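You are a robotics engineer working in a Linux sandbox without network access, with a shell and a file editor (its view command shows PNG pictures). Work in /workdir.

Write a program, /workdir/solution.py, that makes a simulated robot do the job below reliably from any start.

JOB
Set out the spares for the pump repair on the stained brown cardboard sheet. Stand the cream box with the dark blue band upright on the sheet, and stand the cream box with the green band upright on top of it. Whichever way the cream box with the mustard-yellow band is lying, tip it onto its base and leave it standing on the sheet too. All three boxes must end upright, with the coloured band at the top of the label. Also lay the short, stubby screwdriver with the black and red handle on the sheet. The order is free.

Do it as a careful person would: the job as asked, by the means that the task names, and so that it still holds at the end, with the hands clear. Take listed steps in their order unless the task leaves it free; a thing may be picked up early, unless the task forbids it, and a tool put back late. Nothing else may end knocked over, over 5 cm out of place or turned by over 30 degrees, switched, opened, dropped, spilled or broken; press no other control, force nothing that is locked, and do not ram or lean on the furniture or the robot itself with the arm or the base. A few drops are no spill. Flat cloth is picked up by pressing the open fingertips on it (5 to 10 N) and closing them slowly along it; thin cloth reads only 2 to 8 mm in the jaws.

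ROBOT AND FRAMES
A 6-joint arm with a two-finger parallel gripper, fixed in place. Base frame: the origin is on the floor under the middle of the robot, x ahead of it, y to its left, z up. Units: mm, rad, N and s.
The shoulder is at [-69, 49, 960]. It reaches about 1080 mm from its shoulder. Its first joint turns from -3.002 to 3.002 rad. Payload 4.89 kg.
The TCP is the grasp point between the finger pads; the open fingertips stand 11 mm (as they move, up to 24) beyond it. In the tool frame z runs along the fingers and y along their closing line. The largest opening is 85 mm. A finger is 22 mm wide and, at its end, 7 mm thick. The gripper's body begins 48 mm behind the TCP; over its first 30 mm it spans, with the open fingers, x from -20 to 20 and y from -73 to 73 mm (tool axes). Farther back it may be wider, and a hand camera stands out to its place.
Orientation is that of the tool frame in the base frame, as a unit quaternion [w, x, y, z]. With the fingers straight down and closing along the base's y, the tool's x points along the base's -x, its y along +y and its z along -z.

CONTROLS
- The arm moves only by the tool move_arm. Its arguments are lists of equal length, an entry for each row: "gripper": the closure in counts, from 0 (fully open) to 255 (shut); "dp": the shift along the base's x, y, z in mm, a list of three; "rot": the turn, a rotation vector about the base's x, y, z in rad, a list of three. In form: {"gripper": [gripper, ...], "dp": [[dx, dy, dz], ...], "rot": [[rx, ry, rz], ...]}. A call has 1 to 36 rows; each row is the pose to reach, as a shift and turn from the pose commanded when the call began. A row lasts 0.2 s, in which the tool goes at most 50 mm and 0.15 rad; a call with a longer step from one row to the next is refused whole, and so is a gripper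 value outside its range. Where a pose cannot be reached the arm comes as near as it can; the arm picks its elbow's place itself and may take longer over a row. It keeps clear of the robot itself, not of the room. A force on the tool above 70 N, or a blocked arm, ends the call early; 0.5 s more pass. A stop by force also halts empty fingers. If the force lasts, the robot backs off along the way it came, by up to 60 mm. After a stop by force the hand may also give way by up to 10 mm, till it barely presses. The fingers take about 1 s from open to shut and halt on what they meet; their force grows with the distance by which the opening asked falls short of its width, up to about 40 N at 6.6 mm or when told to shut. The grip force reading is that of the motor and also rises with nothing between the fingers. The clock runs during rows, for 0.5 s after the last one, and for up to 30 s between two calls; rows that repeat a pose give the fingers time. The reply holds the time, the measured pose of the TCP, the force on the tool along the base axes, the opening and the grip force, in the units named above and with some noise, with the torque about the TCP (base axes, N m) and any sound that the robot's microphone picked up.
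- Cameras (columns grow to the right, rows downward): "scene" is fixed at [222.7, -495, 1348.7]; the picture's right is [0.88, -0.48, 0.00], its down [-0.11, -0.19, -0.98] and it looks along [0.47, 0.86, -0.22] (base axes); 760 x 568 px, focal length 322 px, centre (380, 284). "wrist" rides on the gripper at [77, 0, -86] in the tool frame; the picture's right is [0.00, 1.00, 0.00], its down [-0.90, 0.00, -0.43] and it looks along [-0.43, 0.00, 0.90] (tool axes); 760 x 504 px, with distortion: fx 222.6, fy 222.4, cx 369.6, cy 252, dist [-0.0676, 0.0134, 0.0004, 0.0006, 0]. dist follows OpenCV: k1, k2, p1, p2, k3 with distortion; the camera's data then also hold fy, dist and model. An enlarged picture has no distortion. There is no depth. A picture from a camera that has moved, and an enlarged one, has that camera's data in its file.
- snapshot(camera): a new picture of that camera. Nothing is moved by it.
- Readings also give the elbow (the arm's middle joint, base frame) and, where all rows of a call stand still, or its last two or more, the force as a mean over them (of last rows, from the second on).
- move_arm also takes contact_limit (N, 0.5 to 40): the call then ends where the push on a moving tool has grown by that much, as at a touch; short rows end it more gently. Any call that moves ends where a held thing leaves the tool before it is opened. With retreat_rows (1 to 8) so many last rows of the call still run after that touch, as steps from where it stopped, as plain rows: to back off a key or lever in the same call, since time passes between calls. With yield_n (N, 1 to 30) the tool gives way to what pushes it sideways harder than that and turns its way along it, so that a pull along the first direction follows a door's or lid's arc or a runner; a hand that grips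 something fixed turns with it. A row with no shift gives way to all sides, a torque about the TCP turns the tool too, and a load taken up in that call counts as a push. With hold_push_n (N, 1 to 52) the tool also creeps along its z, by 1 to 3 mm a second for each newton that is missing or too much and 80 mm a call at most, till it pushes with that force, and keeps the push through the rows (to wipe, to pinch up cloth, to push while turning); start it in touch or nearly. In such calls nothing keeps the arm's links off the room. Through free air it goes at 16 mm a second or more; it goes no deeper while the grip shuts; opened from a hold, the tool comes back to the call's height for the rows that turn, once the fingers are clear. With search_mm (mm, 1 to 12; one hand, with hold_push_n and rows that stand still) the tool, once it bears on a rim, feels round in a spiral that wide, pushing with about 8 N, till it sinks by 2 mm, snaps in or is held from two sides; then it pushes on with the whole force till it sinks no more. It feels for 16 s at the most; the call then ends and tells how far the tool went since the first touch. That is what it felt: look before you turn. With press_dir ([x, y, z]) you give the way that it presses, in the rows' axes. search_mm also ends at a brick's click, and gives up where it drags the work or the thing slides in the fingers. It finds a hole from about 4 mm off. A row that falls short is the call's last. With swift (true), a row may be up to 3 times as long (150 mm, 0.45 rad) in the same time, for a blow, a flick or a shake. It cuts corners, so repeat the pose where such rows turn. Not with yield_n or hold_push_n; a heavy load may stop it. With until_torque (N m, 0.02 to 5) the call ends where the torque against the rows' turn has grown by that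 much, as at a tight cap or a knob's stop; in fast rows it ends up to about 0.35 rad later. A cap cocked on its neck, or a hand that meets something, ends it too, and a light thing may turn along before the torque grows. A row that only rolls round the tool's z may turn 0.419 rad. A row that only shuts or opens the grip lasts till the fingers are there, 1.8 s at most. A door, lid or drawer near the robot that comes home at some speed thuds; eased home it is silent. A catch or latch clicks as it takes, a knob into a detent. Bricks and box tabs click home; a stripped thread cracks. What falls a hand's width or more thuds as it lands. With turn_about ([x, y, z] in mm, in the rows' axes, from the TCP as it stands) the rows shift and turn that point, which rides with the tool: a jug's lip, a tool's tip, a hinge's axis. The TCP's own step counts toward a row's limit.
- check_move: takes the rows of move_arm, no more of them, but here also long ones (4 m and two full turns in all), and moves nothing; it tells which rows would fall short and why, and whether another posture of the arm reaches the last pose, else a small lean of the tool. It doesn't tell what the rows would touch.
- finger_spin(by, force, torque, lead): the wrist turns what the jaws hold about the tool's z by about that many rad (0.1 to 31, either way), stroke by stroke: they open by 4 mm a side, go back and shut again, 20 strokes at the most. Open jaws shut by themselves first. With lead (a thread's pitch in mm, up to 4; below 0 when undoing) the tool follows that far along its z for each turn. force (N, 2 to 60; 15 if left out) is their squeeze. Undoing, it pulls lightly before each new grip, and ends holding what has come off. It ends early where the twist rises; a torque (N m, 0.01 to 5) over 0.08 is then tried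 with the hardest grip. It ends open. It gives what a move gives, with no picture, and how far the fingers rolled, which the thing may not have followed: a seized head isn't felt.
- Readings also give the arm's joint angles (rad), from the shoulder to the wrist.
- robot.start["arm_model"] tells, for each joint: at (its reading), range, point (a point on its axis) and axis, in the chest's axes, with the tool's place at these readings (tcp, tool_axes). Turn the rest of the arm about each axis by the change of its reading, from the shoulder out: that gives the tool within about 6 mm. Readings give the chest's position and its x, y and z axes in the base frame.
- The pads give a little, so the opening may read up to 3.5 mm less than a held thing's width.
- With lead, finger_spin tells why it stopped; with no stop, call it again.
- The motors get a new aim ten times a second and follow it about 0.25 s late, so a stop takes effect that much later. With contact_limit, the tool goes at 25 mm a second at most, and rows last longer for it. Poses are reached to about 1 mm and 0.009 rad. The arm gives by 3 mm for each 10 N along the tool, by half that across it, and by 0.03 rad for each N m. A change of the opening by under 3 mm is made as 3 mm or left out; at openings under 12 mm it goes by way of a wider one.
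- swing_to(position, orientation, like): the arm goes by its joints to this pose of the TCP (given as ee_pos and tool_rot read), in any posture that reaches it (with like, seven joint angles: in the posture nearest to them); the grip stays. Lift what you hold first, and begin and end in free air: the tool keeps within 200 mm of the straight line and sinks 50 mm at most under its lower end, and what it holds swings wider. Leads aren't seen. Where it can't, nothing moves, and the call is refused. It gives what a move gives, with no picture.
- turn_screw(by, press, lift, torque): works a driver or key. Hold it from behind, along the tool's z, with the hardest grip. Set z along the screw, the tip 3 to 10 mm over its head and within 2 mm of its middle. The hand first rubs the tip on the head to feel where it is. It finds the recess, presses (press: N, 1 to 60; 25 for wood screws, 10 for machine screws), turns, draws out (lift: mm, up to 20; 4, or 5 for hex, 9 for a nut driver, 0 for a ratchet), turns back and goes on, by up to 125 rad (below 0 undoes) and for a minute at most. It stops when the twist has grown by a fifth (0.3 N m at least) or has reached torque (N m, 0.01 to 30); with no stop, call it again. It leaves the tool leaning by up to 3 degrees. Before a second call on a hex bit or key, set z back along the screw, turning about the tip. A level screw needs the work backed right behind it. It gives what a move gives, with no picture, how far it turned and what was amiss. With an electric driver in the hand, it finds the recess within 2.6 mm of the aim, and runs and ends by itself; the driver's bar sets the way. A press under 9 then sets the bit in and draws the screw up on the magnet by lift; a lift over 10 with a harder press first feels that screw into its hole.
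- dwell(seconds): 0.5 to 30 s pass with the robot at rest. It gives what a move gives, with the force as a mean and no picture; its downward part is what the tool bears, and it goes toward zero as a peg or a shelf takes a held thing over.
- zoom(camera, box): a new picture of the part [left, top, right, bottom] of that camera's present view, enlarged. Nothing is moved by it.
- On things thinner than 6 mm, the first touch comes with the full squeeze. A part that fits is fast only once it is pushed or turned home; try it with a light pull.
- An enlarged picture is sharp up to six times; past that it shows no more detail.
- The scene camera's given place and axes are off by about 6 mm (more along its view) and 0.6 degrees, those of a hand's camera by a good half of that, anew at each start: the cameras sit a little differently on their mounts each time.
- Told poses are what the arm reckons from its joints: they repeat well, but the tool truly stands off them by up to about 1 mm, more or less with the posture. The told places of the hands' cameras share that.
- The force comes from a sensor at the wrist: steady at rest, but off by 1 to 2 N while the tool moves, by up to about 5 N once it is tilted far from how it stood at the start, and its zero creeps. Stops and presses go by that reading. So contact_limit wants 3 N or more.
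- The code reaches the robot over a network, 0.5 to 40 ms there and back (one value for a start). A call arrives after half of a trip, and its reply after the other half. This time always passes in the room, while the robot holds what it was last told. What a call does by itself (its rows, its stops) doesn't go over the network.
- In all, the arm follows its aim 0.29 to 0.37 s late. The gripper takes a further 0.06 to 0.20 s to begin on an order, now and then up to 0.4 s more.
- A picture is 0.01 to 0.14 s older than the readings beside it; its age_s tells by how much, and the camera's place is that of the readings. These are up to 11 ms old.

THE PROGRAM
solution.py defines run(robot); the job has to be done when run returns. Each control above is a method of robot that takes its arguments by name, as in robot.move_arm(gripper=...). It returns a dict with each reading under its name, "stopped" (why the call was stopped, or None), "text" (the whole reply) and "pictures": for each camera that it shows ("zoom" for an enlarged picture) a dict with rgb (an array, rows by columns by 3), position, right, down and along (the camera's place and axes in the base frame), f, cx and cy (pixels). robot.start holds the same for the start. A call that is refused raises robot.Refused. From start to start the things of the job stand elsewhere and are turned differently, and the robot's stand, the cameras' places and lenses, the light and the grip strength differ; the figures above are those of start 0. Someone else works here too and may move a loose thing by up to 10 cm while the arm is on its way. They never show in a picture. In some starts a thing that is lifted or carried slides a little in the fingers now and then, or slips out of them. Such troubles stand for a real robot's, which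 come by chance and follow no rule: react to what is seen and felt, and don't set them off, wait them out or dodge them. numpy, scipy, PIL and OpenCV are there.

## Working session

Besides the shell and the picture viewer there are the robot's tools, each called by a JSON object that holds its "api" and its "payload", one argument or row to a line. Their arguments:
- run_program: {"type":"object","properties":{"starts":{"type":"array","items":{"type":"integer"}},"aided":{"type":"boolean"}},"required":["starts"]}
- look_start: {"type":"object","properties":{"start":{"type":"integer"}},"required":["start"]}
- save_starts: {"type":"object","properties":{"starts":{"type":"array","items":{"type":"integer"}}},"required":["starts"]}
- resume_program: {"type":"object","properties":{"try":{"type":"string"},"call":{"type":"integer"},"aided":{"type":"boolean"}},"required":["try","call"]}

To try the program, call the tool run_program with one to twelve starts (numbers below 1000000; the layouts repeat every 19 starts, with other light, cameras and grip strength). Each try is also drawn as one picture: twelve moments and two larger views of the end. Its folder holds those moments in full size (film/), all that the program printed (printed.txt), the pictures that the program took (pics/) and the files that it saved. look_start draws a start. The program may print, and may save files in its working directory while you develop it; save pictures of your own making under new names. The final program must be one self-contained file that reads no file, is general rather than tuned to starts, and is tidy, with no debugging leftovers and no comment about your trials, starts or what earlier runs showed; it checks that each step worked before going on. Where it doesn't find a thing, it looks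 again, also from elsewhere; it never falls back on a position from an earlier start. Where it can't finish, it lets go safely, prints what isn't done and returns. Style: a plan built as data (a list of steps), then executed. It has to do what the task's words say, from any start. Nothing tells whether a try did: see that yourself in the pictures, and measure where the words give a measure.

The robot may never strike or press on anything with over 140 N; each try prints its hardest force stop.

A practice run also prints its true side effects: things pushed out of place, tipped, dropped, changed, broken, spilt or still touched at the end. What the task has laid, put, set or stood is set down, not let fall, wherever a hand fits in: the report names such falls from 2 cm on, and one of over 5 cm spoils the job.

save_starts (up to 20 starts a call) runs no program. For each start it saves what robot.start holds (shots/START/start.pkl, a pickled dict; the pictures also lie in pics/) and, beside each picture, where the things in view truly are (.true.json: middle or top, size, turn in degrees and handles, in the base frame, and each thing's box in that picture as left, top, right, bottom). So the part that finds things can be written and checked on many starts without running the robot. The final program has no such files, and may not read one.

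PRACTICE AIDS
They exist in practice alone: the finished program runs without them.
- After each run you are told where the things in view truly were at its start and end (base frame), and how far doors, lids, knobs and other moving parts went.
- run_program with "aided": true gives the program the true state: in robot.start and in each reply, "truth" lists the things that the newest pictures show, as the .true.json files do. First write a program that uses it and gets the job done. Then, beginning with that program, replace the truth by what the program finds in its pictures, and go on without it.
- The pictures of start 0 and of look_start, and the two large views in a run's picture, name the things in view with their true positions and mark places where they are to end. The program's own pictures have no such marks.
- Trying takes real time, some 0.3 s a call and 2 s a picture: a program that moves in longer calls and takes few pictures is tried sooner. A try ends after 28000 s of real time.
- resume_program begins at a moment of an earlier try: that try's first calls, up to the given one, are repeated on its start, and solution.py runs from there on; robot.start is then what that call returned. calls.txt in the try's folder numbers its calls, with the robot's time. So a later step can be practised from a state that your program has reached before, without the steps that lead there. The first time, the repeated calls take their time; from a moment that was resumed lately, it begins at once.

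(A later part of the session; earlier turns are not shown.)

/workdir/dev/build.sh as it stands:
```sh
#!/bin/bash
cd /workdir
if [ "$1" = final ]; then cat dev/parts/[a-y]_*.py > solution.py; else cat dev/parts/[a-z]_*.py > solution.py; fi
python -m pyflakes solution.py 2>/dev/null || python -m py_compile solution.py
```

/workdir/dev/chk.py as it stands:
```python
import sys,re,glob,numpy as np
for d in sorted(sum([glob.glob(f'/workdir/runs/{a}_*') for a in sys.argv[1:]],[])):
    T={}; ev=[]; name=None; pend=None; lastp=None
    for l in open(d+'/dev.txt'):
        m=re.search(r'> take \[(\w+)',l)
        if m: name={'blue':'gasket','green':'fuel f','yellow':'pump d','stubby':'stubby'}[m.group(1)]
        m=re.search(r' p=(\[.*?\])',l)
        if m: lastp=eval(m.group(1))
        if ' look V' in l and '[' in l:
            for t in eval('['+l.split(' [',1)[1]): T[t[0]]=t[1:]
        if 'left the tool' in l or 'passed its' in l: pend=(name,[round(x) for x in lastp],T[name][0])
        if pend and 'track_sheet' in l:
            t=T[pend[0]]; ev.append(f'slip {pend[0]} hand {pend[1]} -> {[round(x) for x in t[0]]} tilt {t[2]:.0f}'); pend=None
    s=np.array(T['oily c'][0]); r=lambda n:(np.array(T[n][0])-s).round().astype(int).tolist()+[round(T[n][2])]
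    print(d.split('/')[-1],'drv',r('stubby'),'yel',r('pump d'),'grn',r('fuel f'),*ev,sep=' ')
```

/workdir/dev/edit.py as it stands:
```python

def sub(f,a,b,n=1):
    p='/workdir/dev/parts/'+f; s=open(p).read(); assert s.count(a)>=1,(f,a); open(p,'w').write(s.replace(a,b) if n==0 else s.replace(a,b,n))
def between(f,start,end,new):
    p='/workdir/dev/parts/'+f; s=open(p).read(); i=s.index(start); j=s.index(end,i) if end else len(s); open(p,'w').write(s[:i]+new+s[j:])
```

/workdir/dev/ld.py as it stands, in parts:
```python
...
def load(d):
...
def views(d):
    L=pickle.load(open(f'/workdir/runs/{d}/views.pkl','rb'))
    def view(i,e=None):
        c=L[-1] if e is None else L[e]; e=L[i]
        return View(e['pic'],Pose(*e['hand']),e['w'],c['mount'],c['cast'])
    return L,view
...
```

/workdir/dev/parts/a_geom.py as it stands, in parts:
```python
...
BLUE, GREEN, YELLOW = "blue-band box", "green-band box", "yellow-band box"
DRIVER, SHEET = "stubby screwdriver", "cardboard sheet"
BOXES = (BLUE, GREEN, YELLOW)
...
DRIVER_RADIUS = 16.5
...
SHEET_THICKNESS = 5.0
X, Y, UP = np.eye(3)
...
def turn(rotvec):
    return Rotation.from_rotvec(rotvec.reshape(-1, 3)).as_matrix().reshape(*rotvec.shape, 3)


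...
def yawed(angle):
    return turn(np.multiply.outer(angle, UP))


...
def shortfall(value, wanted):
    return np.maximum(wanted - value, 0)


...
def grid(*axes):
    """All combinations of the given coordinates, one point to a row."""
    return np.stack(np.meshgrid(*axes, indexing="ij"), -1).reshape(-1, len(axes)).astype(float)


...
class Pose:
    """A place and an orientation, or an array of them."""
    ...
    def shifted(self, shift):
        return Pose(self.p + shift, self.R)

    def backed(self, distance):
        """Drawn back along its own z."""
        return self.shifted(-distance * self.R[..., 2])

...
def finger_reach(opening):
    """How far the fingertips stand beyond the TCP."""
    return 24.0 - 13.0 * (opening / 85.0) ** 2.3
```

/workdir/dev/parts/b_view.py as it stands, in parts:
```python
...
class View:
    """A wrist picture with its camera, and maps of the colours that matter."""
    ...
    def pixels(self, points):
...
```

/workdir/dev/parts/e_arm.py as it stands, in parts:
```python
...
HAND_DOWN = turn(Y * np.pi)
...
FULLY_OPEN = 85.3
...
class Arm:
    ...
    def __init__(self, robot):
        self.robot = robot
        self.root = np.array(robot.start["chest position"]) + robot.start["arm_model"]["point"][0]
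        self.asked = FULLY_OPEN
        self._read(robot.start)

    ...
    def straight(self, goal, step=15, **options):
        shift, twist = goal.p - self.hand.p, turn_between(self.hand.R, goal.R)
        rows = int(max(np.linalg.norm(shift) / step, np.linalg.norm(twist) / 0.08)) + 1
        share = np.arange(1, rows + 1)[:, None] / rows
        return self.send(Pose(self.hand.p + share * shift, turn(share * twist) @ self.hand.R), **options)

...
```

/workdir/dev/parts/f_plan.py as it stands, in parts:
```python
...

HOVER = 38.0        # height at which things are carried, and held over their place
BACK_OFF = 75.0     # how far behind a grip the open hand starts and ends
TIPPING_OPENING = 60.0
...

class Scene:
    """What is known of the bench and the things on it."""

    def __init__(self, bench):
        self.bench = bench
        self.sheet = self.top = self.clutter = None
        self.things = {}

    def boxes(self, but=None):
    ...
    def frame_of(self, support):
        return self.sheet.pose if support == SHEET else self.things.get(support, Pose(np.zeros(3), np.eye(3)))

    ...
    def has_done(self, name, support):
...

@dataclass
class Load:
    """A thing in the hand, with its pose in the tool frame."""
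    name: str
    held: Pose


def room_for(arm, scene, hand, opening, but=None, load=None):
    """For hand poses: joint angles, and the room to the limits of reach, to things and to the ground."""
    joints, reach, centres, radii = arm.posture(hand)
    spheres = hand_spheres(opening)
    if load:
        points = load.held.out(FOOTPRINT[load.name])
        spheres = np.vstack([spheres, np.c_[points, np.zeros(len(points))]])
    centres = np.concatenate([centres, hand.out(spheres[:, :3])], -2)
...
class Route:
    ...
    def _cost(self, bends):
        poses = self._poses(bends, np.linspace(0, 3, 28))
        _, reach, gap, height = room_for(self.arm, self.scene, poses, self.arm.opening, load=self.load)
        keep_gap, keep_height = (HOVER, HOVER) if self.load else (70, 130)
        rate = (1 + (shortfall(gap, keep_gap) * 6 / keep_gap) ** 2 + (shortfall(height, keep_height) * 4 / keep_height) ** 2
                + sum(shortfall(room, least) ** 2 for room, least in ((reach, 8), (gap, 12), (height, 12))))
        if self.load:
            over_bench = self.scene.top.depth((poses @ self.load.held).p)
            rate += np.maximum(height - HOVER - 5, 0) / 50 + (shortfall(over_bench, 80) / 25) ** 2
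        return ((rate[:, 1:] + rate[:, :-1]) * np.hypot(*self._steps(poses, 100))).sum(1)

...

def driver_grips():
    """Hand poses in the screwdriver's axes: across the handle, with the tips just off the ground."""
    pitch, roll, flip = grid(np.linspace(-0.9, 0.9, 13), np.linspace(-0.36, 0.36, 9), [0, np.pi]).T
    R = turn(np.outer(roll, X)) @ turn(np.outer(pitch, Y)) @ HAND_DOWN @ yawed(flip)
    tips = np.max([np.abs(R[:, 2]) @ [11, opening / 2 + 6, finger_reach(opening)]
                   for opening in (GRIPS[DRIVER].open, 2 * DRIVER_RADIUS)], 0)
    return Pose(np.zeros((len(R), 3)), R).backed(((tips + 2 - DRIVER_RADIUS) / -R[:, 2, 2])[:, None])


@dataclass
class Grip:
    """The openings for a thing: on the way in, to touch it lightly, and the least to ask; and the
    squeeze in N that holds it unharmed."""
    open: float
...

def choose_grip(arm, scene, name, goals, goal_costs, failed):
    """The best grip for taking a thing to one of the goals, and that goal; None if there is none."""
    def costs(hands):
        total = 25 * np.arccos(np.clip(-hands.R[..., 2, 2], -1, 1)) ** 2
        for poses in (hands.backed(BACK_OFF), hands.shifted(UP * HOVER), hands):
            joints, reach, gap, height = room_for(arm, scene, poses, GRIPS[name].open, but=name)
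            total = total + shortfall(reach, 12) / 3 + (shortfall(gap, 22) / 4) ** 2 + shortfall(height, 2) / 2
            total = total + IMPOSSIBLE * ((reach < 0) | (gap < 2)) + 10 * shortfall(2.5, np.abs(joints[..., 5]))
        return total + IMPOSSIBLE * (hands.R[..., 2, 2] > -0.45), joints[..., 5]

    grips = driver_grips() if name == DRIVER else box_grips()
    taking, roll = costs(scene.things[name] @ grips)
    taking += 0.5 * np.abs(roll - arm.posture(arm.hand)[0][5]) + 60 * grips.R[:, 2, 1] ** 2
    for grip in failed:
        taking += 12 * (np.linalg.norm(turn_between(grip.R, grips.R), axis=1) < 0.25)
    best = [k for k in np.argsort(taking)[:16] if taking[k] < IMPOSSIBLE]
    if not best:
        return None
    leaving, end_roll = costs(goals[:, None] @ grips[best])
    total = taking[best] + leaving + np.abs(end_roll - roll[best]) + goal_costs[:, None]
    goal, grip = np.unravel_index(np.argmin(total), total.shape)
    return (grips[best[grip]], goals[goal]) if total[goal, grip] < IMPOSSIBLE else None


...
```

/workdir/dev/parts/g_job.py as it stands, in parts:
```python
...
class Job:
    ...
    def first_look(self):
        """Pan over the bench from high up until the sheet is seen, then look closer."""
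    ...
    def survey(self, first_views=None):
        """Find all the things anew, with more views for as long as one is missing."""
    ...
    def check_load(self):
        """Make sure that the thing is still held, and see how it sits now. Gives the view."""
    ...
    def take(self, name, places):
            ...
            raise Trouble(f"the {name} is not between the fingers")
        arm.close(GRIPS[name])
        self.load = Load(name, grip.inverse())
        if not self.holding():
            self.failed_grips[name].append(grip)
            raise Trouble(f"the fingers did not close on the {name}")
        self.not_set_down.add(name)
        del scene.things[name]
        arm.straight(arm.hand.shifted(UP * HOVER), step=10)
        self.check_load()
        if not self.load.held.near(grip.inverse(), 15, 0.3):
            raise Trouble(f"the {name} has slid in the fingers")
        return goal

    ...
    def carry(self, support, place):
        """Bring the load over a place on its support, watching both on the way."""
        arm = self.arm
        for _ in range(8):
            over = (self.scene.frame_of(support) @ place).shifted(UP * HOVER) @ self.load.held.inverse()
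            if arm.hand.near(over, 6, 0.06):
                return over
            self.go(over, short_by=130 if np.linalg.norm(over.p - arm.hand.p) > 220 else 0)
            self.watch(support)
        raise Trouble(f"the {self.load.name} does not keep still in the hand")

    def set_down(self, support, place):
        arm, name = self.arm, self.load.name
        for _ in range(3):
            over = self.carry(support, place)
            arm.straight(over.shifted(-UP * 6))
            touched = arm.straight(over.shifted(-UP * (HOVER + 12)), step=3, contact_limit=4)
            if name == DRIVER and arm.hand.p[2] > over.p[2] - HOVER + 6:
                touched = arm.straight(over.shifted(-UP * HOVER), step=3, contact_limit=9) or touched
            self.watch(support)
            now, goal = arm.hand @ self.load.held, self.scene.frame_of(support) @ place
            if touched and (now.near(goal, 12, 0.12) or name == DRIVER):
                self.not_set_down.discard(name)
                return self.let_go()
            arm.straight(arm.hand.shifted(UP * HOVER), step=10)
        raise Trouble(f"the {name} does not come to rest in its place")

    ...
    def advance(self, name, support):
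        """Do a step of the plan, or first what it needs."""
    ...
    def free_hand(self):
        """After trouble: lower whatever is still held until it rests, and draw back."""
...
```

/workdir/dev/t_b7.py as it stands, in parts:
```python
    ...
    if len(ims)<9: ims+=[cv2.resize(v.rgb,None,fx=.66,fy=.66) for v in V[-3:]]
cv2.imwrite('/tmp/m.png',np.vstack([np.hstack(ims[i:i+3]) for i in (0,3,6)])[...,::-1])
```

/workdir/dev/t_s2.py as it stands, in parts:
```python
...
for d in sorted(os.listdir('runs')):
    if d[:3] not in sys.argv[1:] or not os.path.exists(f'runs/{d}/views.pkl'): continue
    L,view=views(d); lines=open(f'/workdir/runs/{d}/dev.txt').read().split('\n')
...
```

```bash
cd /workdir; grep -v "route to" runs/027_start5/dev.txt | sed -n '/advance/,$p' | sed -E "s/\('gasket[^)]*\), //; s/\('fuel f[^)]*\), //; s/\('pump d[^)]*\), //" | cut -c1-230 | head -78; echo; grep -v "route to" runs/027_start8/dev.txt | sed -n '/advance/,$p' | sed -E "s/\('gasket[^)]*\), //; s/\('fuel f[^)]*\), //; s/\('pump d[^)]*\), //" | cut -c1-200 | head -12; python dev/chk.py 017; python dev/chk.py 018 | cut -c1-60;  python dev/chk.py 019 | cut -c1-60
```

```text
  19.8 > advance [stubby screwdriver, cardboard sheet]
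  21.1 > take [stubby screwdriver, [<220 poses>, <arr>]]
  21.2  = choose_grip [([-0.0, 0.0, 8.0] x[-1.0, 0.0, -0.0] z[0.0, 0.0, -1.0]), ([690.1, 350.0, 781.6] x[-0.5, 0.87, 0.0] z[0.0, 0.0, 1.0])]
  21.9    #13 t=41.2 rows=10 cl=None p=[771.2, 513.1, 859.4] F=[0.1, 0.0, 0.0] w=52.4/0.0 q7=0.534 
  22.0    #14 look V6 [('oily c', [681.0, 318.0, 764.0], -45.0, 1), ('stubby', [797.0, 514.0, 776.0], -3.0, 0)]
  22.1  = driver_sightings [[0.92, ([771.3, 515.3, 776.6] x[1.0, -0.06, 0.0] z[0.0, 0.0, 1.0])]]
  22.1    #15 t=42.5 rows=2 cl=None p=[771.6, 516.0, 839.8] F=[-0.1, -0.1, 0.1] w=52.4/0.0 q7=0.534 
  22.1    #16 t=45.5 rows=12 cl=5 p=[770.9, 514.6, 784.4] F=[0.3, -0.2, 0.2] w=52.4/0.1 q7=0.536 
  22.2    #17 look V7 [('oily c', [681.0, 318.0, 764.0], -45.0, 1), ('stubby', [797.0, 514.0, 776.0], -3.0, 0)]
  22.2    #18 t=47.4 rows=3 cl=None p=[770.9, 514.6, 784.3] F=[0.3, -0.2, 0.3] w=35.2/14.7 q7=0.536 
  22.2    #19 t=48.8 rows=4 cl=None p=[770.6, 514.5, 822.2] F=[0.2, 0.0, -1.1] w=35.2/14.3 q7=0.536 
  22.3    #20 look V8 [('oily c', [681.0, 318.0, 764.0], -45.0, 1), ('stubby', [797.0, 514.0, 814.0], -3.0, 1)]
  22.3 > set_down [cardboard sheet, ([1730.0, 1450.0, 16.5] x[-0.5, 0.87, 0.0] z[0.0, 0.0, 1.0])]
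  22.3 > carry [cardboard sheet, ([1730.0, 1450.0, 16.5] x[-0.5, 0.87, 0.0] z[0.0, 0.0, 1.0])]
  23.4    #21 t=52.5 rows=23 cl=None p=[742.1, 452.3, 825.4] F=[0.1, 0.7, -0.4] w=31.3/0.0 q7=-0.3 ['stopped in row 9: the held thing left the tool; the commanded pose is ']
  23.4 > free_hand []
  23.4 > let_go []
  23.4    #22 t=54.1 rows=3 cl=None p=[742.0, 452.4, 825.4] F=[0.2, 0.6, -0.2] w=49.1/0.1 q7=-0.3 
  23.4    #23 t=55.9 rows=6 cl=None p=[742.2, 452.9, 900.4] F=[0.4, 0.1, -0.3] w=49.1/0.0 q7=-0.3 
  23.4 > survey []
  24.1    #24 t=59.2 rows=10 cl=None p=[573.8, 421.1, 1162.3] F=[0.0, -0.2, -0.8] w=85.2/0.1 q7=-0.215 
  24.2    #25 look V9 [('oily c', [732.0, 383.0, 762.0], -41.0, 0), ('stubby', [795.0, 499.0, 776.0], 7.0, 1)]
  24.9    #26 t=62.4 rows=9 cl=None p=[613.4, 197.4, 1142.2] F=[-0.1, -0.4, -1.6] w=85.2/0.0 q7=-0.89 
  25.0    #27 look V10 [('oily c', [732.0, 383.0, 762.0], -41.0, 0), ('stubby', [795.0, 499.0, 776.0], 7.0, 1)]
  25.5    #28 t=66.0 rows=12 cl=None p=[367.2, 478.5, 1068.5] F=[-0.2, -0.8, -2.3] w=85.2/0.0 q7=0.08 
  25.6    #29 look V11 [('oily c', [732.0, 383.0, 762.0], -41.0, 0), ('stubby', [795.0, 499.0, 776.0], 7.0, 1)]
  27.8  = find_boxes [V9, V10, V11] [([415.0, 717.0, 925.0], 0.95), ([486.0, 646.0, 806.0], 0.95), ([404.0, 728.0, 815.0], 0.86)]
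  27.9  = name_boxes [{blue-band box: ([414.8, 716.8, 925.5] x[0.71, -0.7, -0.01] z[0.0, -0.01, 1.0]), yellow-band box: ([485.9, 645.9, 806.2] x[-0.01, 0.01, -1.0] z[0.68, -0.74, -0.01]), green-band box: ([404.2, 727.9, 815.0] x[0
  28.4  = driver_sightings [[0.55, ([785.8, 497.3, 779.1] x[-1.0, -0.02, 0.0] z[0.0, 0.0, 1.0])]]
  28.9    #30 t=72.8 rows=14 cl=None p=[810.6, 514.5, 985.5] F=[-0.2, -0.2, -0.9] w=85.2/0.0 q7=-0.152 
  29.0    #31 look V12 [('oily c', [732.0, 383.0, 762.0], -41.0, 0), ('stubby', [795.0, 499.0, 776.0], 7.0, 1)]
  29.1  = driver_sightings [[0.80, ([769.8, 494.4, 779.1] x[0.99, 0.12, 0.0] z[0.0, 0.0, 1.0])]]
  29.2  = track_sheet ([72.3, 22.2, 0.0] x[1.0, 0.07, 0.0] z[0.0, 0.0, 1.0])
  29.4 > advance [stubby screwdriver, cardboard sheet]
  30.5 > take [stubby screwdriver, [<220 poses>, <arr>]]
  30.6  = choose_grip [([-0.0, 0.0, 8.0] x[-1.0, 0.0, -0.0] z[0.0, 0.0, -1.0]), ([737.9, 416.8, 781.6] x[-0.5, 0.87, 0.0] z[0.0, 0.0, 1.0])]
  31.1    #32 t=77.2 rows=8 cl=None p=[770.7, 494.3, 860.1] F=[0.0, 0.1, 0.0] w=52.0/0.0 q7=0.328 
  31.2    #33 look V13 [('oily c', [732.0, 383.0, 762.0], -41.0, 0), ('stubby', [795.0, 499.0, 776.0], 7.0, 1)]
  31.3  = driver_sightings [[0.90, ([769.8, 496.0, 776.6] x[0.99, 0.12, 0.0] z[0.0, 0.0, 1.0])]]
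  31.3    #34 t=78.4 rows=2 cl=None p=[769.5, 496.2, 839.3] F=[0.4, 0.1, 0.2] w=52.0/0.2 q7=0.337 
  31.3    #35 t=81.2 rows=11 cl=5 p=[770.0, 496.4, 784.8] F=[0.0, 0.2, 0.4] w=52.0/0.2 q7=0.337 
  31.4    #36 look V14 [('oily c', [732.0, 383.0, 762.0], -41.0, 0), ('stubby', [795.0, 499.0, 776.0], 6.0, 1)]
  31.4    #37 t=83.1 rows=3 cl=None p=[770.2, 496.2, 787.1] F=[-0.4, -0.8, 3.7] w=35.5/16.5 q7=0.339 
  31.4    #38 t=84.5 rows=4 cl=None p=[769.8, 496.1, 822.9] F=[0.5, 0.2, -1.6] w=35.5/16.1 q7=0.337 
  31.4    #39 look V15 [('oily c', [731.0, 390.0, 762.0], -41.0, 0), ('stubby', [796.0, 499.0, 812.0], 6.0, 2)]
  31.4 > set_down [cardboard sheet, ([1730.0, 1450.0, 16.5] x[-0.44, 0.9, 0.0] z[0.0, 0.0, 1.0])]
  31.4 > carry [cardboard sheet, ([1730.0, 1450.0, 16.5] x[-0.44, 0.9, 0.0] z[0.0, 0.0, 1.0])]
  32.2    #40 t=86.7 rows=21 cl=None p=[763.1, 477.4, 830.6] F=[0.1, 0.2, -0.4] w=31.6/0.1 q7=-0.087 ['stopped in row 5: the held thing left the tool; the commanded pose is ']
  32.2 > free_hand []
  32.2 > let_go []
  32.2    #41 t=88.3 rows=3 cl=None p=[763.2, 477.4, 830.5] F=[0.0, 0.5, -0.4] w=49.6/0.1 q7=-0.087 
  32.2    #42 t=90.2 rows=6 cl=None p=[762.8, 477.4, 906.2] F=[0.1, 0.1, -0.2] w=49.6/0.1 q7=-0.087 
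  32.2 > survey []
  32.8    #43 t=93.3 rows=10 cl=None p=[604.4, 455.1, 1162.0] F=[0.3, -0.3, -1.1] w=85.2/0.0 q7=-0.199 
  32.9    #44 look V16 [('oily c', [731.0, 390.0, 762.0], -41.0, 0), ('stubby', [789.0, 502.0, 776.0], 13.0, 5)]
  33.4    #45 t=96.2 rows=8 cl=None p=[625.6, 253.1, 1141.7] F=[-0.2, -0.5, -1.6] w=85.2/0.0 q7=-0.548 
  33.5    #46 look V17 [('oily c', [731.0, 390.0, 762.0], -41.0, 0), ('stubby', [789.0, 502.0, 776.0], 13.0, 5)]
  34.1    #47 t=99.7 rows=11 cl=None p=[387.7, 494.6, 1131.4] F=[0.1, -0.6, -1.8] w=85.2/0.0 q7=0.068 
  34.2    #48 look V18 [('oily c', [731.0, 390.0, 762.0], -41.0, 0), ('stubby', [789.0, 502.0, 776.0], 13.0, 5)]
  36.2  = find_boxes [V16, V17, V18] [([415.0, 717.0, 925.0], 0.96), ([486.0, 646.0, 806.0], 0.96), ([404.0, 728.0, 814.0], 0.87)]
  36.2  = name_boxes [{blue-band box: ([414.7, 717.0, 925.3] x[0.71, -0.7, -0.01] z[0.0, -0.01, 1.0]), yellow-band box: ([485.9, 646.4, 805.5] x[-0.01, 0.01, -1.0] z[0.68, -0.73, -0.01]), green-band box: ([404.1, 728.3, 814.4] x[0
  36.8  = driver_sightings [[0.51, ([769.8, 496.1, 779.1] x[0.98, 0.2, 0.0] z[0.0, 0.0, 1.0])], [0.38, ([297.2, 943.3, 779.1] x[0.58, 0.81, 0.0] z[0.0, 0.0, 1.0])]]
  37.2    #49 t=106.0 rows=13 cl=None p=[794.9, 513.7, 985.1] F=[-0.2, 0.0, -1.1] w=85.2/0.0 q7=-0.154 
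  37.3    #50 look V19 [('oily c', [731.0, 390.0, 762.0], -41.0, 0), ('stubby', [789.0, 502.0, 776.0], 13.0, 5)]
  37.4  = driver_sightings [[0.81, ([764.9, 495.0, 779.1] x[0.98, 0.22, 0.0] z[0.0, 0.0, 1.0])]]
  37.5  = track_sheet ([4.1, -2.6, 0.0] x[1.0, 0.01, 0.0] z[0.0, 0.0, 1.0])
  37.7 > advance [stubby screwdriver, cardboard sheet]
  38.9 > take [stubby screwdriver, [<220 poses>, <arr>]]
  39.0  = choose_grip [([-0.0, 0.0, 8.0] x[-1.0, 0.0, -0.0] z[0.0, 0.0, -1.0]), ([737.9, 416.8, 781.6] x[-0.5, 0.87, 0.0] z[0.0, 0.0, 1.0])]
  39.6    #51 t=110.5 rows=8 cl=None p=[764.8, 495.1, 860.0] F=[0.4, 0.1, 0.4] w=52.4/0.1 q7=0.229 
  39.6    #52 look V20 [('oily c', [731.0, 390.0, 762.0], -41.0, 0), ('stubby', [789.0, 502.0, 776.0], 13.0, 5)]
  39.8  = driver_sightings [[0.78, ([763.9, 495.5, 776.6] x[0.98, 0.22, 0.0] z[0.0, 0.0, 1.0])]]
  39.8    #53 t=111.7 rows=2 cl=None p=[764.0, 495.2, 840.1] F=[0.0, 0.1, 0.1] w=52.4/0.2 q7=0.237 
  39.8    #54 t=114.7 rows=12 cl=5 p=[764.0, 495.3, 784.4] F=[-0.3, 0.1, 1.1] w=52.4/0.4 q7=0.239 
  39.8    #55 look V21 [('oily c', [731.0, 390.0, 762.0], -41.0, 0), ('stubby', [788.0, 502.0, 776.0], 13.0, 4)]
  39.8    #56 t=116.4 rows=3 cl=None p=[764.3, 495.2, 787.2] F=[0.2, -0.7, 4.4] w=34.9/11.5 q7=0.239 
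  39.8    #57 t=118.2 rows=3 cl=None p=[764.4, 495.1, 787.2] F=[0.3, 0.1, -0.4] w=39.3/0.0 q7=0.237 
  39.8    #58 t=119.8 rows=3 cl=None p=[764.3, 495.2, 787.4] F=[-0.1, 0.0, -0.4] w=35.2/25.6 q7=0.237 

  21.4 > advance [stubby screwdriver, cardboard sheet]
  22.7 > take [stubby screwdriver, [<220 poses>, <arr>]]
  22.8  = choose_grip [([2.0, 2.4, 13.1] x[0.99, -0.03, -0.15] z[-0.15, -0.18, -0.97]), ([630.1, 199.9, 780.6] x[-0.5, 0.87, 0.0] z[0.0, 0.0, 1.0])]
  23.4    #13 t=44.2 rows=14 cl=None p=[874.7, 449.5, 861.6] F=[0.7, 0.0, 0.6] w=52.4/0.1 q7=0.981 
  23.4    #14 look V6 [('oily c', [716.0, 212.0, 764.0], -45.0, 1), ('stubby', [875.0, 471.0, 776.0], 144.0, 0)]
  23.6  = driver_sightings [[1.02, ([896.0, 457.8, 775.6] x[-0.82, 0.57, 0.0] z[0.0, 0.0, 1.0])]]
  23.6    #15 t=45.5 rows=2 cl=None p=[880.4, 454.0, 841.9] F=[0.7, -0.2, 0.4] w=52.4/0.0 q7=0.984 
  23.6    #16 t=48.4 rows=11 cl=5 p=[892.4, 457.1, 788.6] F=[1.0, 0.0, 0.4] w=52.4/0.1 q7=0.983 
  23.6    #17 look V7 [('oily c', [716.0, 212.0, 764.0], -45.0, 1), ('stubby', [853.0, 388.0, 772.0], 154.0, 135)]
  23.6 > free_hand []
  23.6 > let_go []
  23.6    #18 t=50.2 rows=3 cl=None p=[892.5, 457.1, 788.7] F=[0.8, -0.1, 0.5] w=70.5/0.0 q7=0.977 
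017_start10 drv [-4, 54, 18, 1] yel [-92, 43, 56, 1] grn [-21, -69, 167, 1]
017_start13 drv [8, 47, 18, 1] yel [-94, 59, 56, 1] grn [-31, -64, 167, 1] slip pump d hand [437, 479, 878] -> [422, 496, 805] tilt 90 slip fuel f hand [333, 585, 887] -> [328, 586, 815] tilt 0
017_start14 drv [-26, 106, 17, 1] yel [-99, 43, 56, 1] grn [-27, -69, 167, 1]
017_start15 drv [6, 49, 18, 1] yel [-91, 48, 56, 1] grn [-19, -64, 167, 1] slip pump d hand [442, 350, 942] -> [447, 344, 805] tilt 90
017_start6 drv [13, 52, 18, 1] yel [-82, 48, 56, 1] grn [-26, -59, 167, 1]
017_start9 drv [-3, 54, 18, 1] yel [-91, 43, 56, 1] grn [-21, -68, 167, 1]
018_start0 drv [4, 43, 18, 22] yel [-92, 45, 56, 1] grn [-20
018_start11 drv [-1, 40, 18, 1] yel [-97, 37, 56, 1] grn [-2
018_start12 drv [1, 50, 18, 1] yel [-97, 51, 56, 1] grn [-26
018_start16 drv [5, 46, 18, 1] yel [-92, 47, 56, 1] grn [-20
018_start17 drv [5, 43, 18, 64] yel [-87, 52, 56, 1] grn [-2
018_start18 drv [-105, 16, 17, 1] yel [-41, 87, 56, 1] grn [
018_start20 drv [7, 48, 18, 1] yel [-92, 57, 56, 1] grn [-30
018_start21 drv [5, 47, 18, 1] yel [-93, 49, 56, 1] grn [-22
018_start22 drv [5, 44, 18, 1] yel [-92, 45, 56, 1] grn [-20
018_start23 drv [-95, 7, 18, 1] yel [-39, 85, 56, 1] grn [-1
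018_start24 drv [8, 54, 18, 22] yel [-83, 46, 56, 1] grn [-1
018_start25 drv [-98, 13, 18, 1] yel [-37, 82, 56, 1] grn [-
019_start26 drv [182, 233, 12, 0] yel [-195, 328, 41, 90] gr
019_start27 drv [-98, 11, 18, 1] yel [-39, 95, 56, 1] grn [-
019_start28 drv [7, 47, 18, 22] yel [-92, 46, 56, 1] grn [-2
019_start29 drv [-3, 33, 18, 1] yel [-91, 35, 56, 1] grn [-2
019_start30 drv [2, 40, 18, 1] yel [-97, 50, 56, 1] grn [-28
019_start31 drv [2, 49, 18, 1] yel [-88, 49, 56, 1] grn [-26
019_start32 drv [-4, 56, 18, 1] yel [-91, 45, 56, 1] grn [-2
019_start33 drv [-80, 3, 18, 1] yel [-30, 79, 56, 1] grn [-2
019_start34 drv [-1, 49, 18, 22] yel [-93, 53, 56, 1] grn [-
019_start35 drv [7, 45, 18, 1] yel [-93, 47, 56, 1] grn [-21
019_start36 drv [-98, 12, 18, 1] yel [-37, 81, 56, 1] grn [-
019_start37 drv [-95, 6, 18, 1] yel [-31, 87, 56, 1] grn [-1
```

```bash
cd /workdir; cat > dev/drv_roll.py <<'EOF'
import pickle,glob,sys,numpy as np,cv2
sys.path.insert(0,'/workdir')
src=''.join(open(f).read() for f in sorted(glob.glob('/workdir/dev/parts/[a-g]_*.py'))); exec(src)
items=[]
for run in sorted(glob.glob('/workdir/runs/0[12]*')):
    try: V=pickle.load(open(run+'/views.pkl','rb'))
    except Exception: continue
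    seen=set()
    for i,v in enumerate(V):
        for t in v.get('truth') or []:
            if t['name'].startswith('stubby') and not v['load']:
                d=np.linalg.norm(np.array(t['centre'])-v['pic']['position'])
                if d<150 and t['tilt']//8 not in seen:
                    seen.add(t['tilt']//8)
                    w=View(v['pic'],Pose(*v['hand']),v['w'],v['mount'],v['cast'])
                    c=w.pixels(np.array(t['centre'],float)).astype(int)
                    im=np.pad(w.rgb,((150,150),(150,150),(0,0)))[c[1]+40:c[1]+240,c[0]+70:c[0]+230]
                    if im.shape[:2]==(200,160): items.append((t['tilt'],run[-11:],i,im))
items.sort(key=lambda x:-x[0]); print([(a,b,c) for a,b,c,_ in items])
items=items[:12]
ims=[]
for a,b,c,im in items:
    im=cv2.resize((255*(im/255.)**0.7).astype(np.uint8),None,fx=1.6,fy=1.6,interpolation=cv2.INTER_CUBIC); cv2.putText(im,str(a),(5,20),0,0.7,(255,255,0),2); ims.append(im)
while len(ims)%6: ims.append(ims[0]*0)
cv2.imwrite('/tmp/m.png',np.vstack([np.hstack(ims[k:k+6]) for k in range(0,len(ims),6)])[...,::-1])
EOF
python dev/drv_roll.py | cut -c1-700; python - <<'EOF'
import pickle,glob,numpy as np
for run in sorted(glob.glob('/workdir/runs/0[012]*')):
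    try: V=pickle.load(open(run+'/views.pkl','rb'))
    except Exception: continue
    c=[(v['call'],t['centre'],t['yaw']) for v in V for t in v.get('truth') or [] if t['name'].startswith('oily card')]
    if c and np.linalg.norm(np.subtract(c[0][1],c[-1][1]))>8: print(run,c[0],next(x for x in c if np.linalg.norm(np.subtract(c[0][1],x[1]))>8),c[-1])
EOF
```

```text
[(135, '/027_start8', 7), (78, '/024_start3', 32), (78, '/026_start4', 14), (64, '018_start17', 8), (22, '/018_start0', 20), (22, '018_start24', 19), (22, '019_start28', 14), (22, '019_start34', 15), (22, '/025_start2', 57), (0, '/010_start2', 7), (0, '/010_start4', 6), (0, '/010_start5', 14), (0, '/010_start6', 19), (0, '/010_start7', 6), (0, '/010_start8', 18), (0, '017_start10', 6), (0, '017_start13', 6), (0, '017_start14', 6), (0, '017_start15', 11), (0, '/017_start6', 16), (0, '/017_start9', 6), (0, '/018_start0', 13), (0, '018_start11', 8), (0, '018_start12', 7), (0, '018_start16', 7), (0, '018_start18', 7), (0, '018_start20', 8), (0, '018_start21', 8), (0, '018_start22', 7), (0, '018_
/workdir/runs/010_start6 (2, [575.0, 141.0, 764.0], -45.0) (220, [612.0, 111.0, 764.0], -56.0) (322, [609.0, 111.0, 764.0], -57.0)
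/workdir/runs/023_start0 (2, [681.0, 318.0, 764.0], -45.0) (22, [690.0, 311.0, 765.0], -45.0) (37, [691.0, 308.0, 764.0], -45.0)
/workdir/runs/027_start5 (2, [681.0, 318.0, 764.0], -45.0) (25, [732.0, 383.0, 762.0], -41.0) (239, [730.0, 397.0, 762.0], -40.0)
```

View /tmp/m.png

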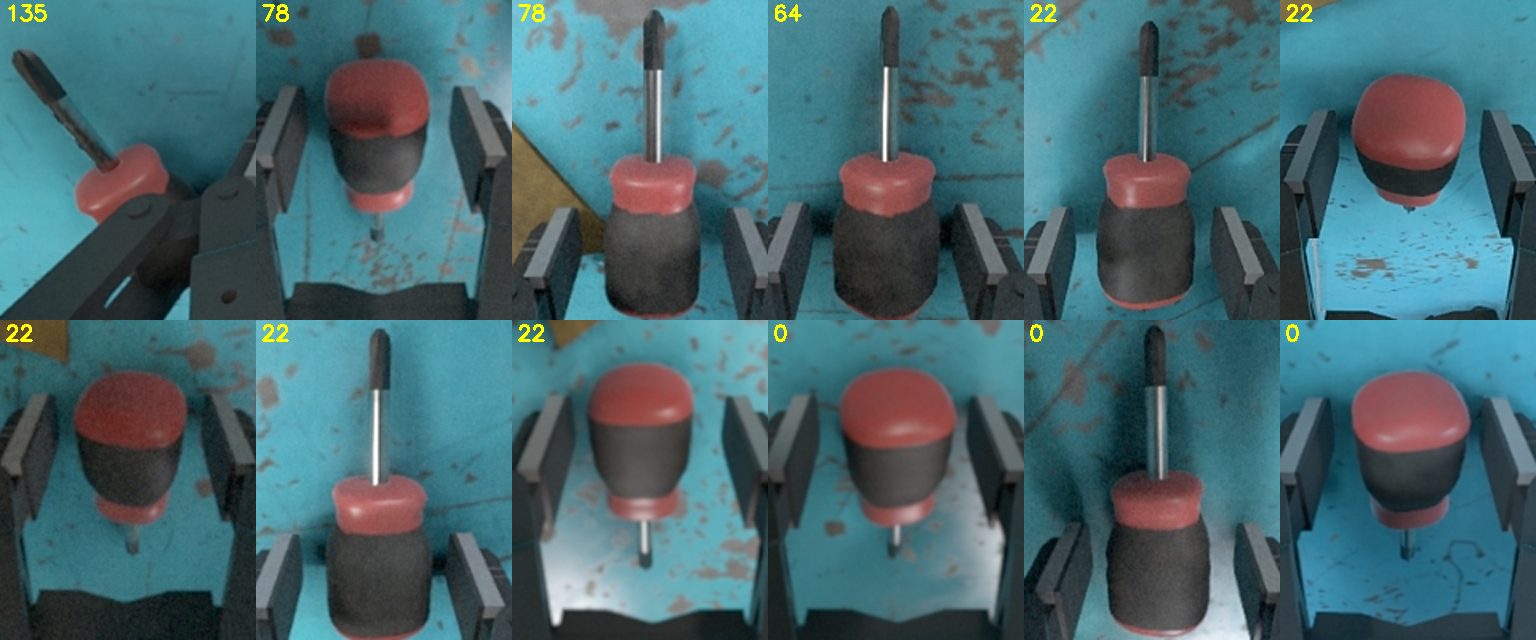

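```bash
cd /workdir; cat > solution.py <<'EOF'
def run(robot):
    robot.dwell(seconds=1)
EOF
```

```text
(no output)
```

{"api": "resume_program", "payload": {
  "try": "027_start5",
  "call": 29
}}

```text
start 5: the program ran to its end; ended at 68 s after 1 calls; force stops 0; side effects: none; picture: runs/028_start5/film.png
truly, at the start (base frame, mm): gasket set box middle [414.0, 717.0, 925.0], turned -45.0 degrees; oily cardboard sheet middle [681.0, 318.0, 764.0], turned -45.0 degrees; fuel filter box middle [403.0, 728.0, 815.0], turned -45.0 degrees; pump diaphragm box middle [485.0, 646.0, 805.0], turned -47.0 degrees; stubby screwdriver middle [797.0, 514.0, 776.0], turned -3.0 degrees
truly, at the end (base frame, mm): gasket set box middle [414.0, 717.0, 925.0], turned -45.0 degrees; oily cardboard sheet middle [732.0, 383.0, 762.0], turned -41.0 degrees; fuel filter box middle [403.0, 728.0, 815.0], turned -45.0 degrees; pump diaphragm box middle [485.0, 646.0, 805.0], turned -47.0 degrees; stubby screwdriver middle [795.0, 499.0, 776.0], turned 7.0 degrees
truly, parts that move: oily pump rocker arm turns from 0 (shut) to 13 (open) degrees: -0 at the start, -0 to -0 on the way, -0 at the end
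```

{"api": "resume_program", "payload": {
  "try": "027_start8",
  "call": 19
}}

```text
start 8: the program ran to its end; ended at 53 s after 1 calls; force stops 0; side effects: stubby tipped; picture: runs/029_start8/film.png
truly, at the start (base frame, mm): gasket set box middle [449.0, 611.0, 925.0], turned -45.0 degrees; oily cardboard sheet middle [716.0, 212.0, 764.0], turned -45.0 degrees; fuel filter box middle [438.0, 622.0, 815.0], turned -45.0 degrees; pump diaphragm box middle [521.0, 540.0, 805.0], turned -47.0 degrees; stubby screwdriver middle [875.0, 471.0, 776.0], turned 144.0 degrees
truly, at the end (base frame, mm): gasket set box middle [449.0, 611.0, 925.0], turned -45.0 degrees; oily cardboard sheet middle [716.0, 212.0, 764.0], turned -45.0 degrees; fuel filter box middle [438.0, 622.0, 815.0], turned -45.0 degrees; pump diaphragm box middle [521.0, 540.0, 805.0], turned -47.0 degrees; stubby screwdriver middle [853.0, 388.0, 772.0], turned 154.0 degrees; oily pump rocker arm middle [1101.0, 429.0, 831.0], turned to -0.0 degrees (shut 0.0, open 13.0); green screwdriver middle [823.0, 705.0, 769.0], turned -45.0 degrees; purple rag middle [1003.0, 622.0, 768.0], its own corners [[1069.0, 624.0, 760.0], [996.0, 660.0, 760.0], [948.0, 611.0, 763.0], [1016.0, 561.0, 760.0]], 43% lying open; steel cleaning wire middle [1004.0, 275.0, 761.0], turned -2.0 degrees; fuel lift pump middle [1133.0, 407.0, 799.0], turned -124.0 degrees
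truly, parts that move: oily pump rocker arm turns from 0 (shut) to 13 (open) degrees: -0 at the start, -0 to -0 on the way, -0 at the end
```

```bash
cd /workdir; dev/build.sh final
```

```text
(no output)
```

```bash
cd /workdir; python - <<'EOF'
import pickle,glob,numpy as np
for run in sorted(glob.glob('/workdir/runs/0[012]*')):
    try: V=pickle.load(open(run+'/views.pkl','rb'))
    except Exception: continue
    last=None; loaded=False
    for v in V:
        if v['load'] and v['load'][0].startswith('stubby'): loaded=True; last=None if False else last
        for t in v.get('truth') or []:
            if t['name'].startswith('stubby') and not v['load']:
                if last and np.linalg.norm(np.subtract(t['centre'],last[0]))>6 and (not loaded or t['tilt']>8):
                    print(run[-12:],'slip' if loaded else 'nudge',last[:3],'->',t['centre'],t['yaw'],t['tilt'],'hand',last[3],np.round(v['hand'][0]).tolist())
                last=(t['centre'],t['yaw'],t['tilt'],np.round(v['hand'][0]).tolist()); loaded=False
EOF
cat > solution.py <<'EOF'
def run(robot):
    robot.dwell(seconds=1)
EOF
```

```text
s/006_start0 slip ([766.0, 681.0, 776.0], 100.0, 0) -> [805.0, 674.0, 770.0] 132.0 154 hand [765.0, 655.0, 793.0] [574.0, 422.0, 1163.0]
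s/006_start0 slip ([805.0, 674.0, 770.0], 132.0, 154) -> [685.0, 359.0, 775.0] 128.0 154 hand [816.0, 651.0, 797.0] [600.0, 170.0, 1132.0]
s/010_start6 nudge ([577.0, 183.0, 782.0], 120.0, 1) -> [622.0, 153.0, 782.0] 108.0 1 hand [297.0, 550.0, 835.0] [296.0, 402.0, 1017.0]
/017_start15 nudge ([652.0, 501.0, 776.0], 122.0, 0) -> [718.0, 467.0, 776.0] 116.0 0 hand [664.0, 475.0, 860.0] [664.0, 477.0, 786.0]
s/017_start6 nudge ([597.0, 490.0, 776.0], -111.0, 0) -> [618.0, 581.0, 776.0] -119.0 0 hand [605.0, 513.0, 858.0] [606.0, 513.0, 783.0]
s/018_start0 nudge ([766.0, 681.0, 776.0], 100.0, 0) -> [719.0, 732.0, 776.0] 85.0 0 hand [756.0, 638.0, 864.0] [767.0, 654.0, 790.0]
s/018_start0 slip ([719.0, 732.0, 776.0], 85.0, 0) -> [708.0, 669.0, 776.0] 99.0 22 hand [717.0, 703.0, 788.0] [574.0, 422.0, 1163.0]
s/018_start0 slip ([708.0, 669.0, 776.0], 99.0, 22) -> [685.0, 361.0, 782.0] 126.0 22 hand [710.0, 643.0, 787.0] [614.0, 197.0, 1143.0]
/018_start17 nudge ([637.0, 637.0, 776.0], 157.0, 0) -> [619.0, 575.0, 776.0] 127.0 68 hand [675.0, 638.0, 1026.0] [661.0, 628.0, 859.0]
/018_start17 slip ([618.0, 573.0, 776.0], 127.0, 64) -> [580.0, 255.0, 782.0] 113.0 64 hand [632.0, 551.0, 784.0] [573.0, 165.0, 1099.0]
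/018_start24 nudge ([795.0, 517.0, 776.0], -1.0, 0) -> [792.0, 426.0, 776.0] 5.0 22 hand [771.0, 517.0, 859.0] [770.0, 515.0, 784.0]
/018_start24 slip ([792.0, 426.0, 776.0], 5.0, 22) -> [689.0, 372.0, 782.0] 118.0 22 hand [766.0, 424.0, 787.0] [615.0, 197.0, 1141.0]
/019_start28 slip ([564.0, 702.0, 776.0], 15.0, 0) -> [594.0, 580.0, 776.0] 48.0 22 hand [540.0, 697.0, 785.0] [502.0, 419.0, 1161.0]
/019_start28 slip ([594.0, 580.0, 776.0], 48.0, 22) -> [617.0, 365.0, 782.0] 119.0 22 hand [576.0, 560.0, 784.0] [584.0, 254.0, 1091.0]
/019_start34 slip ([652.0, 501.0, 776.0], 122.0, 0) -> [643.0, 443.0, 776.0] 121.0 22 hand [666.0, 477.0, 786.0] [526.0, 293.0, 1163.0]
/019_start34 slip ([643.0, 443.0, 776.0], 121.0, 22) -> [609.0, 225.0, 782.0] 118.0 22 hand [656.0, 419.0, 786.0] [590.0, 122.0, 1099.0]
s/024_start3 nudge ([664.0, 678.0, 776.0], 40.0, 0) -> [674.0, 613.0, 777.0] 43.0 17 hand [668.0, 684.0, 985.0] [634.0, 673.0, 861.0]
s/024_start3 nudge ([674.0, 613.0, 777.0], 43.0, 17) -> [672.0, 581.0, 774.0] 60.0 78 hand [634.0, 673.0, 861.0] [675.0, 597.0, 863.0]
s/024_start3 slip ([672.0, 581.0, 774.0], 60.0, 78) -> [578.0, 283.0, 779.0] -43.0 78 hand [660.0, 558.0, 786.0] [618.0, 150.0, 1085.0]
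s/025_start2 nudge ([609.0, 445.0, 776.0], 68.0, 0) -> [615.0, 435.0, 776.0] 102.0 22 hand [403.0, 587.0, 849.0] [620.0, 189.0, 1162.0]
s/025_start2 slip ([615.0, 435.0, 776.0], 102.0, 22) -> [563.0, 439.0, 776.0] 59.0 22 hand [620.0, 411.0, 789.0] [494.0, 315.0, 1018.0]
s/025_start2 slip ([563.0, 439.0, 776.0], 59.0, 22) -> [565.0, 210.0, 781.0] -51.0 22 hand [551.0, 415.0, 787.0] [496.0, 306.0, 1018.0]
s/026_start4 slip ([671.0, 630.0, 776.0], -89.0, 0) -> [612.0, 394.0, 774.0] -165.0 78 hand [669.0, 656.0, 785.0] [418.0, 396.0, 1019.0]
s/026_start4 slip ([612.0, 394.0, 774.0], -165.0, 78) -> [685.0, 220.0, 780.0] 126.0 78 hand [636.0, 402.0, 787.0] [614.0, 92.0, 1091.0]
/027_start10 nudge ([656.0, 593.0, 776.0], -64.0, 0) -> [731.0, 552.0, 776.0] -75.0 0 hand [644.0, 615.0, 861.0] [645.0, 616.0, 785.0]
s/027_start8 nudge ([875.0, 471.0, 776.0], 144.0, 0) -> [853.0, 388.0, 772.0] 154.0 135 hand [875.0, 450.0, 862.0] [892.0, 457.0, 789.0]
s/027_start8 slip ([853.0, 388.0, 772.0], 154.0, 135) -> [620.0, 223.0, 777.0] 115.0 135 hand [874.0, 379.0, 787.0] [627.0, 127.0, 1085.0]
```

{"api": "resume_program", "payload": {
  "try": "027_start5",
  "call": 42
}}

```text
start 5: the program ran to its end; ended at 95 s after 1 calls; force stops 0; side effects: card sheet was pushed out of place; stubby screwdriver was let fall 4 cm into its place; picture: runs/030_start5/film.png
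truly, at the start (base frame, mm): gasket set box middle [414.0, 717.0, 925.0], turned -45.0 degrees; oily cardboard sheet middle [681.0, 318.0, 764.0], turned -45.0 degrees; fuel filter box middle [403.0, 728.0, 815.0], turned -45.0 degrees; pump diaphragm box middle [485.0, 646.0, 805.0], turned -47.0 degrees; stubby screwdriver middle [797.0, 514.0, 776.0], turned -3.0 degrees
truly, at the end (base frame, mm): gasket set box middle [414.0, 717.0, 925.0], turned -45.0 degrees; oily cardboard sheet middle [731.0, 390.0, 762.0], turned -41.0 degrees; fuel filter box middle [403.0, 728.0, 815.0], turned -45.0 degrees; pump diaphragm box middle [485.0, 646.0, 805.0], turned -47.0 degrees; stubby screwdriver middle [729.0, 439.0, 780.0], turned 123.0 degrees; steel cleaning wire middle [968.0, 381.0, 761.0], turned -2.0 degrees; oily pump priming lever middle [1070.0, 560.0, 784.0], turned to -0.0 degrees (shut 0.0, open 16.0); green screwdriver middle [788.0, 811.0, 769.0], turned -45.0 degrees; fuel lift pump middle [1098.0, 513.0, 799.0], turned -124.0 degrees; purple rag middle [968.0, 728.0, 768.0], its own corners [[1033.0, 729.0, 760.0], [961.0, 766.0, 760.0], [913.0, 717.0, 763.0], [981.0, 667.0, 760.0]], 43% lying open
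truly, parts that move: oily pump rocker arm turns from 0 (shut) to 13 (open) degrees: -0 at the start, -0 to -0 on the way, -0 at the end; oily pump priming lever turns from 0 (shut) to 16 (open) degrees: -0 at the start, -0 to -0 on the way, -0 at the end
```

```bash
cd /workdir; dev/build.sh; cat >> solution.py <<'EOF'

def work(job):
    job.survey(job.first_look())
    for _ in range(4):
        if job.scene.has_done(BLUE, SHEET): return
        try: job.advance(BLUE, SHEET)
        except Trouble as t: print(t); job.free_hand()
        job.survey()
Job.work = work
EOF
```

```text
(no output)
```

{"api": "resume_program", "payload": {
  "try": "027_start5",
  "call": 29,
  "aided": true
}}

```text
start 5: the program ran to its end; ended at 144 s after 37 calls; force stops 0; side effects: none; picture: runs/031_start5/film.png
truly, at the start (base frame, mm): gasket set box middle [414.0, 717.0, 925.0], turned -45.0 degrees; oily cardboard sheet middle [681.0, 318.0, 764.0], turned -45.0 degrees; fuel filter box middle [403.0, 728.0, 815.0], turned -45.0 degrees; pump diaphragm box middle [485.0, 646.0, 805.0], turned -47.0 degrees; stubby screwdriver middle [797.0, 514.0, 776.0], turned -3.0 degrees
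truly, at the end (base frame, mm): gasket set box middle [728.0, 320.0, 819.0], turned -90.0 degrees; oily cardboard sheet middle [732.0, 383.0, 762.0], turned -41.0 degrees; fuel filter box middle [403.0, 728.0, 815.0], turned -45.0 degrees; pump diaphragm box middle [485.0, 646.0, 805.0], turned -47.0 degrees; stubby screwdriver middle [795.0, 499.0, 776.0], turned 7.0 degrees; oily pump rocker arm middle [1066.0, 534.0, 831.0], turned to -0.0 degrees (shut 0.0, open 13.0); steel cleaning wire middle [968.0, 381.0, 761.0], turned -2.0 degrees; green screwdriver middle [788.0, 811.0, 769.0], turned -45.0 degrees; oily pump priming lever middle [1070.0, 560.0, 784.0], turned to -0.0 degrees (shut 0.0, open 16.0); purple rag middle [968.0, 728.0, 768.0], its own corners [[1033.0, 729.0, 760.0], [961.0, 766.0, 760.0], [913.0, 717.0, 763.0], [981.0, 667.0, 760.0]], 43% lying open; fuel lift pump middle [1098.0, 513.0, 799.0], turned -124.0 degrees
truly, parts that move: oily pump rocker arm turns from 0 (shut) to 13 (open) degrees: -0 at the start, -0 to -0 on the way, -0 at the end; oily pump priming lever turns from 0 (shut) to 16 (open) degrees: -0 at the start, -0 to -0 on the way, -0 at the end
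Not done: the stubby screwdriver is not set out on the cardboard sheet.
Not done: the yellow-band box is not set out on the cardboard sheet.
Not done: the green-band box is not set out on the blue-band box.
```

```bash
cd /workdir; grep -n "HOVER" dev/parts/*.py | cut -c1-170; python - <<'EOF'
exec(open('/workdir/dev/edit.py').read())
sub('f_plan.py','''HOVER = 38.0        # height at which things are carried, and held over their place
''','')
between('f_plan.py','@dataclass\nclass Grip:','def choose_grip','')
sub('f_plan.py','''class Scene:''','''@dataclass
class Grip:
    """How a thing is handled."""
    open: float         # the opening on the way in
    touching: float     # the opening that just holds it
    least: float        # the least opening to ask for
    squeeze: float      # the force in N that holds it unharmed
    hover: float        # the height at which it is carried


GRIPS = {DRIVER: Grip(52, 31, 24, 18, 22), **dict.fromkeys(BOXES, Grip(FULLY_OPEN, 67.3, 62, 9, 38))}


class Scene:''')
between('f_plan.py','def driver_grips():','def choose_grip','''def driver_grips():
    """Hand poses in the screwdriver's axes, across the handle. The fingertips stay higher than the
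    sheet's edge, as far as that leaves them enough hold."""
    pitch, roll, flip = grid(np.linspace(-0.9, 0.9, 13), np.linspace(-0.36, 0.36, 9), [0, np.pi]).T
    R = turn(np.outer(roll, X)) @ turn(np.outer(pitch, Y)) @ HAND_DOWN @ yawed(flip)
    tips = np.max([np.abs(R[:, 2]) @ [11, opening / 2 + 6, finger_reach(opening)]
                   for opening in (GRIPS[DRIVER].open, 2 * DRIVER_RADIUS)], 0)
    least, wanted = ((tips + gap - DRIVER_RADIUS) / -R[:, 2, 2] for gap in (2, SHEET_THICKNESS + 2.5))
    back = np.maximum(least, np.minimum(wanted, finger_reach(2 * DRIVER_RADIUS) - 6))
    return Pose(np.zeros((len(R), 3)), R).backed(back[:, None])


''')
sub('f_plan.py','''        keep_gap, keep_height = (HOVER, HOVER) if self.load else (70, 130)
        rate = (1 + (shortfall(gap, keep_gap) * 6 / keep_gap) ** 2 + (shortfall(height, keep_height) * 4 / keep_height) ** 2
                + sum(shortfall(room, least) ** 2 for room, least in ((reach, 8), (gap, 12), (height, 12))))
''','''        keep_gap, keep_height = (38, GRIPS[self.load.name].hover) if self.load else (70, 130)
        rate = (1 + 36 * shortfall(gap / keep_gap, 1) ** 2 + 16 * shortfall(height / keep_height, 1) ** 2
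                + sum(shortfall(room, least) ** 2 for room, least in ((reach, 8), (gap, 12), (height, 12))))
''')
sub('f_plan.py','np.maximum(height - HOVER - 5, 0)','np.maximum(height - keep_height - 5, 0)')
sub('f_plan.py','hands.shifted(UP * HOVER), hands','hands.shifted(UP * GRIPS[name].hover), hands')
sub('f_plan.py','shortfall(height, 2) / 2','shortfall(height, 6)')
sub('g_job.py','''        arm.straight(arm.hand.shifted(UP * HOVER), step=10)
        self.check_load()''','''        arm.straight(arm.hand.shifted(UP * GRIPS[name].hover), step=10)
        self.check_load()''')
sub('g_job.py','''        arm = self.arm
        for _ in range(8):
            over = (self.scene.frame_of(support) @ place).shifted(UP * HOVER)''','''        arm, hover = self.arm, GRIPS[self.load.name].hover
        for _ in range(8):
            over = (self.scene.frame_of(support) @ place).shifted(UP * hover)''')
sub('g_job.py','''        arm, name = self.arm, self.load.name
        for _ in range(3):''','''        arm, name, hover = self.arm, self.load.name, GRIPS[self.load.name].hover
        for _ in range(3):''')
sub('g_job.py','HOVER','hover',0)
EOF
grep -n "HOVER" dev/parts/*.py; dev/build.sh
```

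```text
dev/parts/f_plan.py:3:HOVER = 38.0        # height at which things are carried, and held over their place
dev/parts/f_plan.py:144:        keep_gap, keep_height = (HOVER, HOVER) if self.load else (70, 130)
dev/parts/f_plan.py:149:            rate += np.maximum(height - HOVER - 5, 0) / 50 + (shortfall(over_bench, 80) / 25) ** 2
dev/parts/f_plan.py:218:        for poses in (hands.backed(BACK_OFF), hands.shifted(UP * HOVER), hands):
dev/parts/g_job.py:209:        arm.straight(arm.hand.shifted(UP * HOVER), step=10)
dev/parts/g_job.py:228:            over = (self.scene.frame_of(support) @ place).shifted(UP * HOVER) @ self.load.held.inverse()
dev/parts/g_job.py:240:            touched = arm.straight(over.shifted(-UP * (HOVER + 12)), step=3, contact_limit=4)
dev/parts/g_job.py:241:            if name == DRIVER and arm.hand.p[2] > over.p[2] - HOVER + 6:
dev/parts/g_job.py:242:                touched = arm.straight(over.shifted(-UP * HOVER), step=3, contact_limit=9) or touched
dev/parts/g_job.py:248:            arm.straight(arm.hand.shifted(UP * HOVER), step=10)
```

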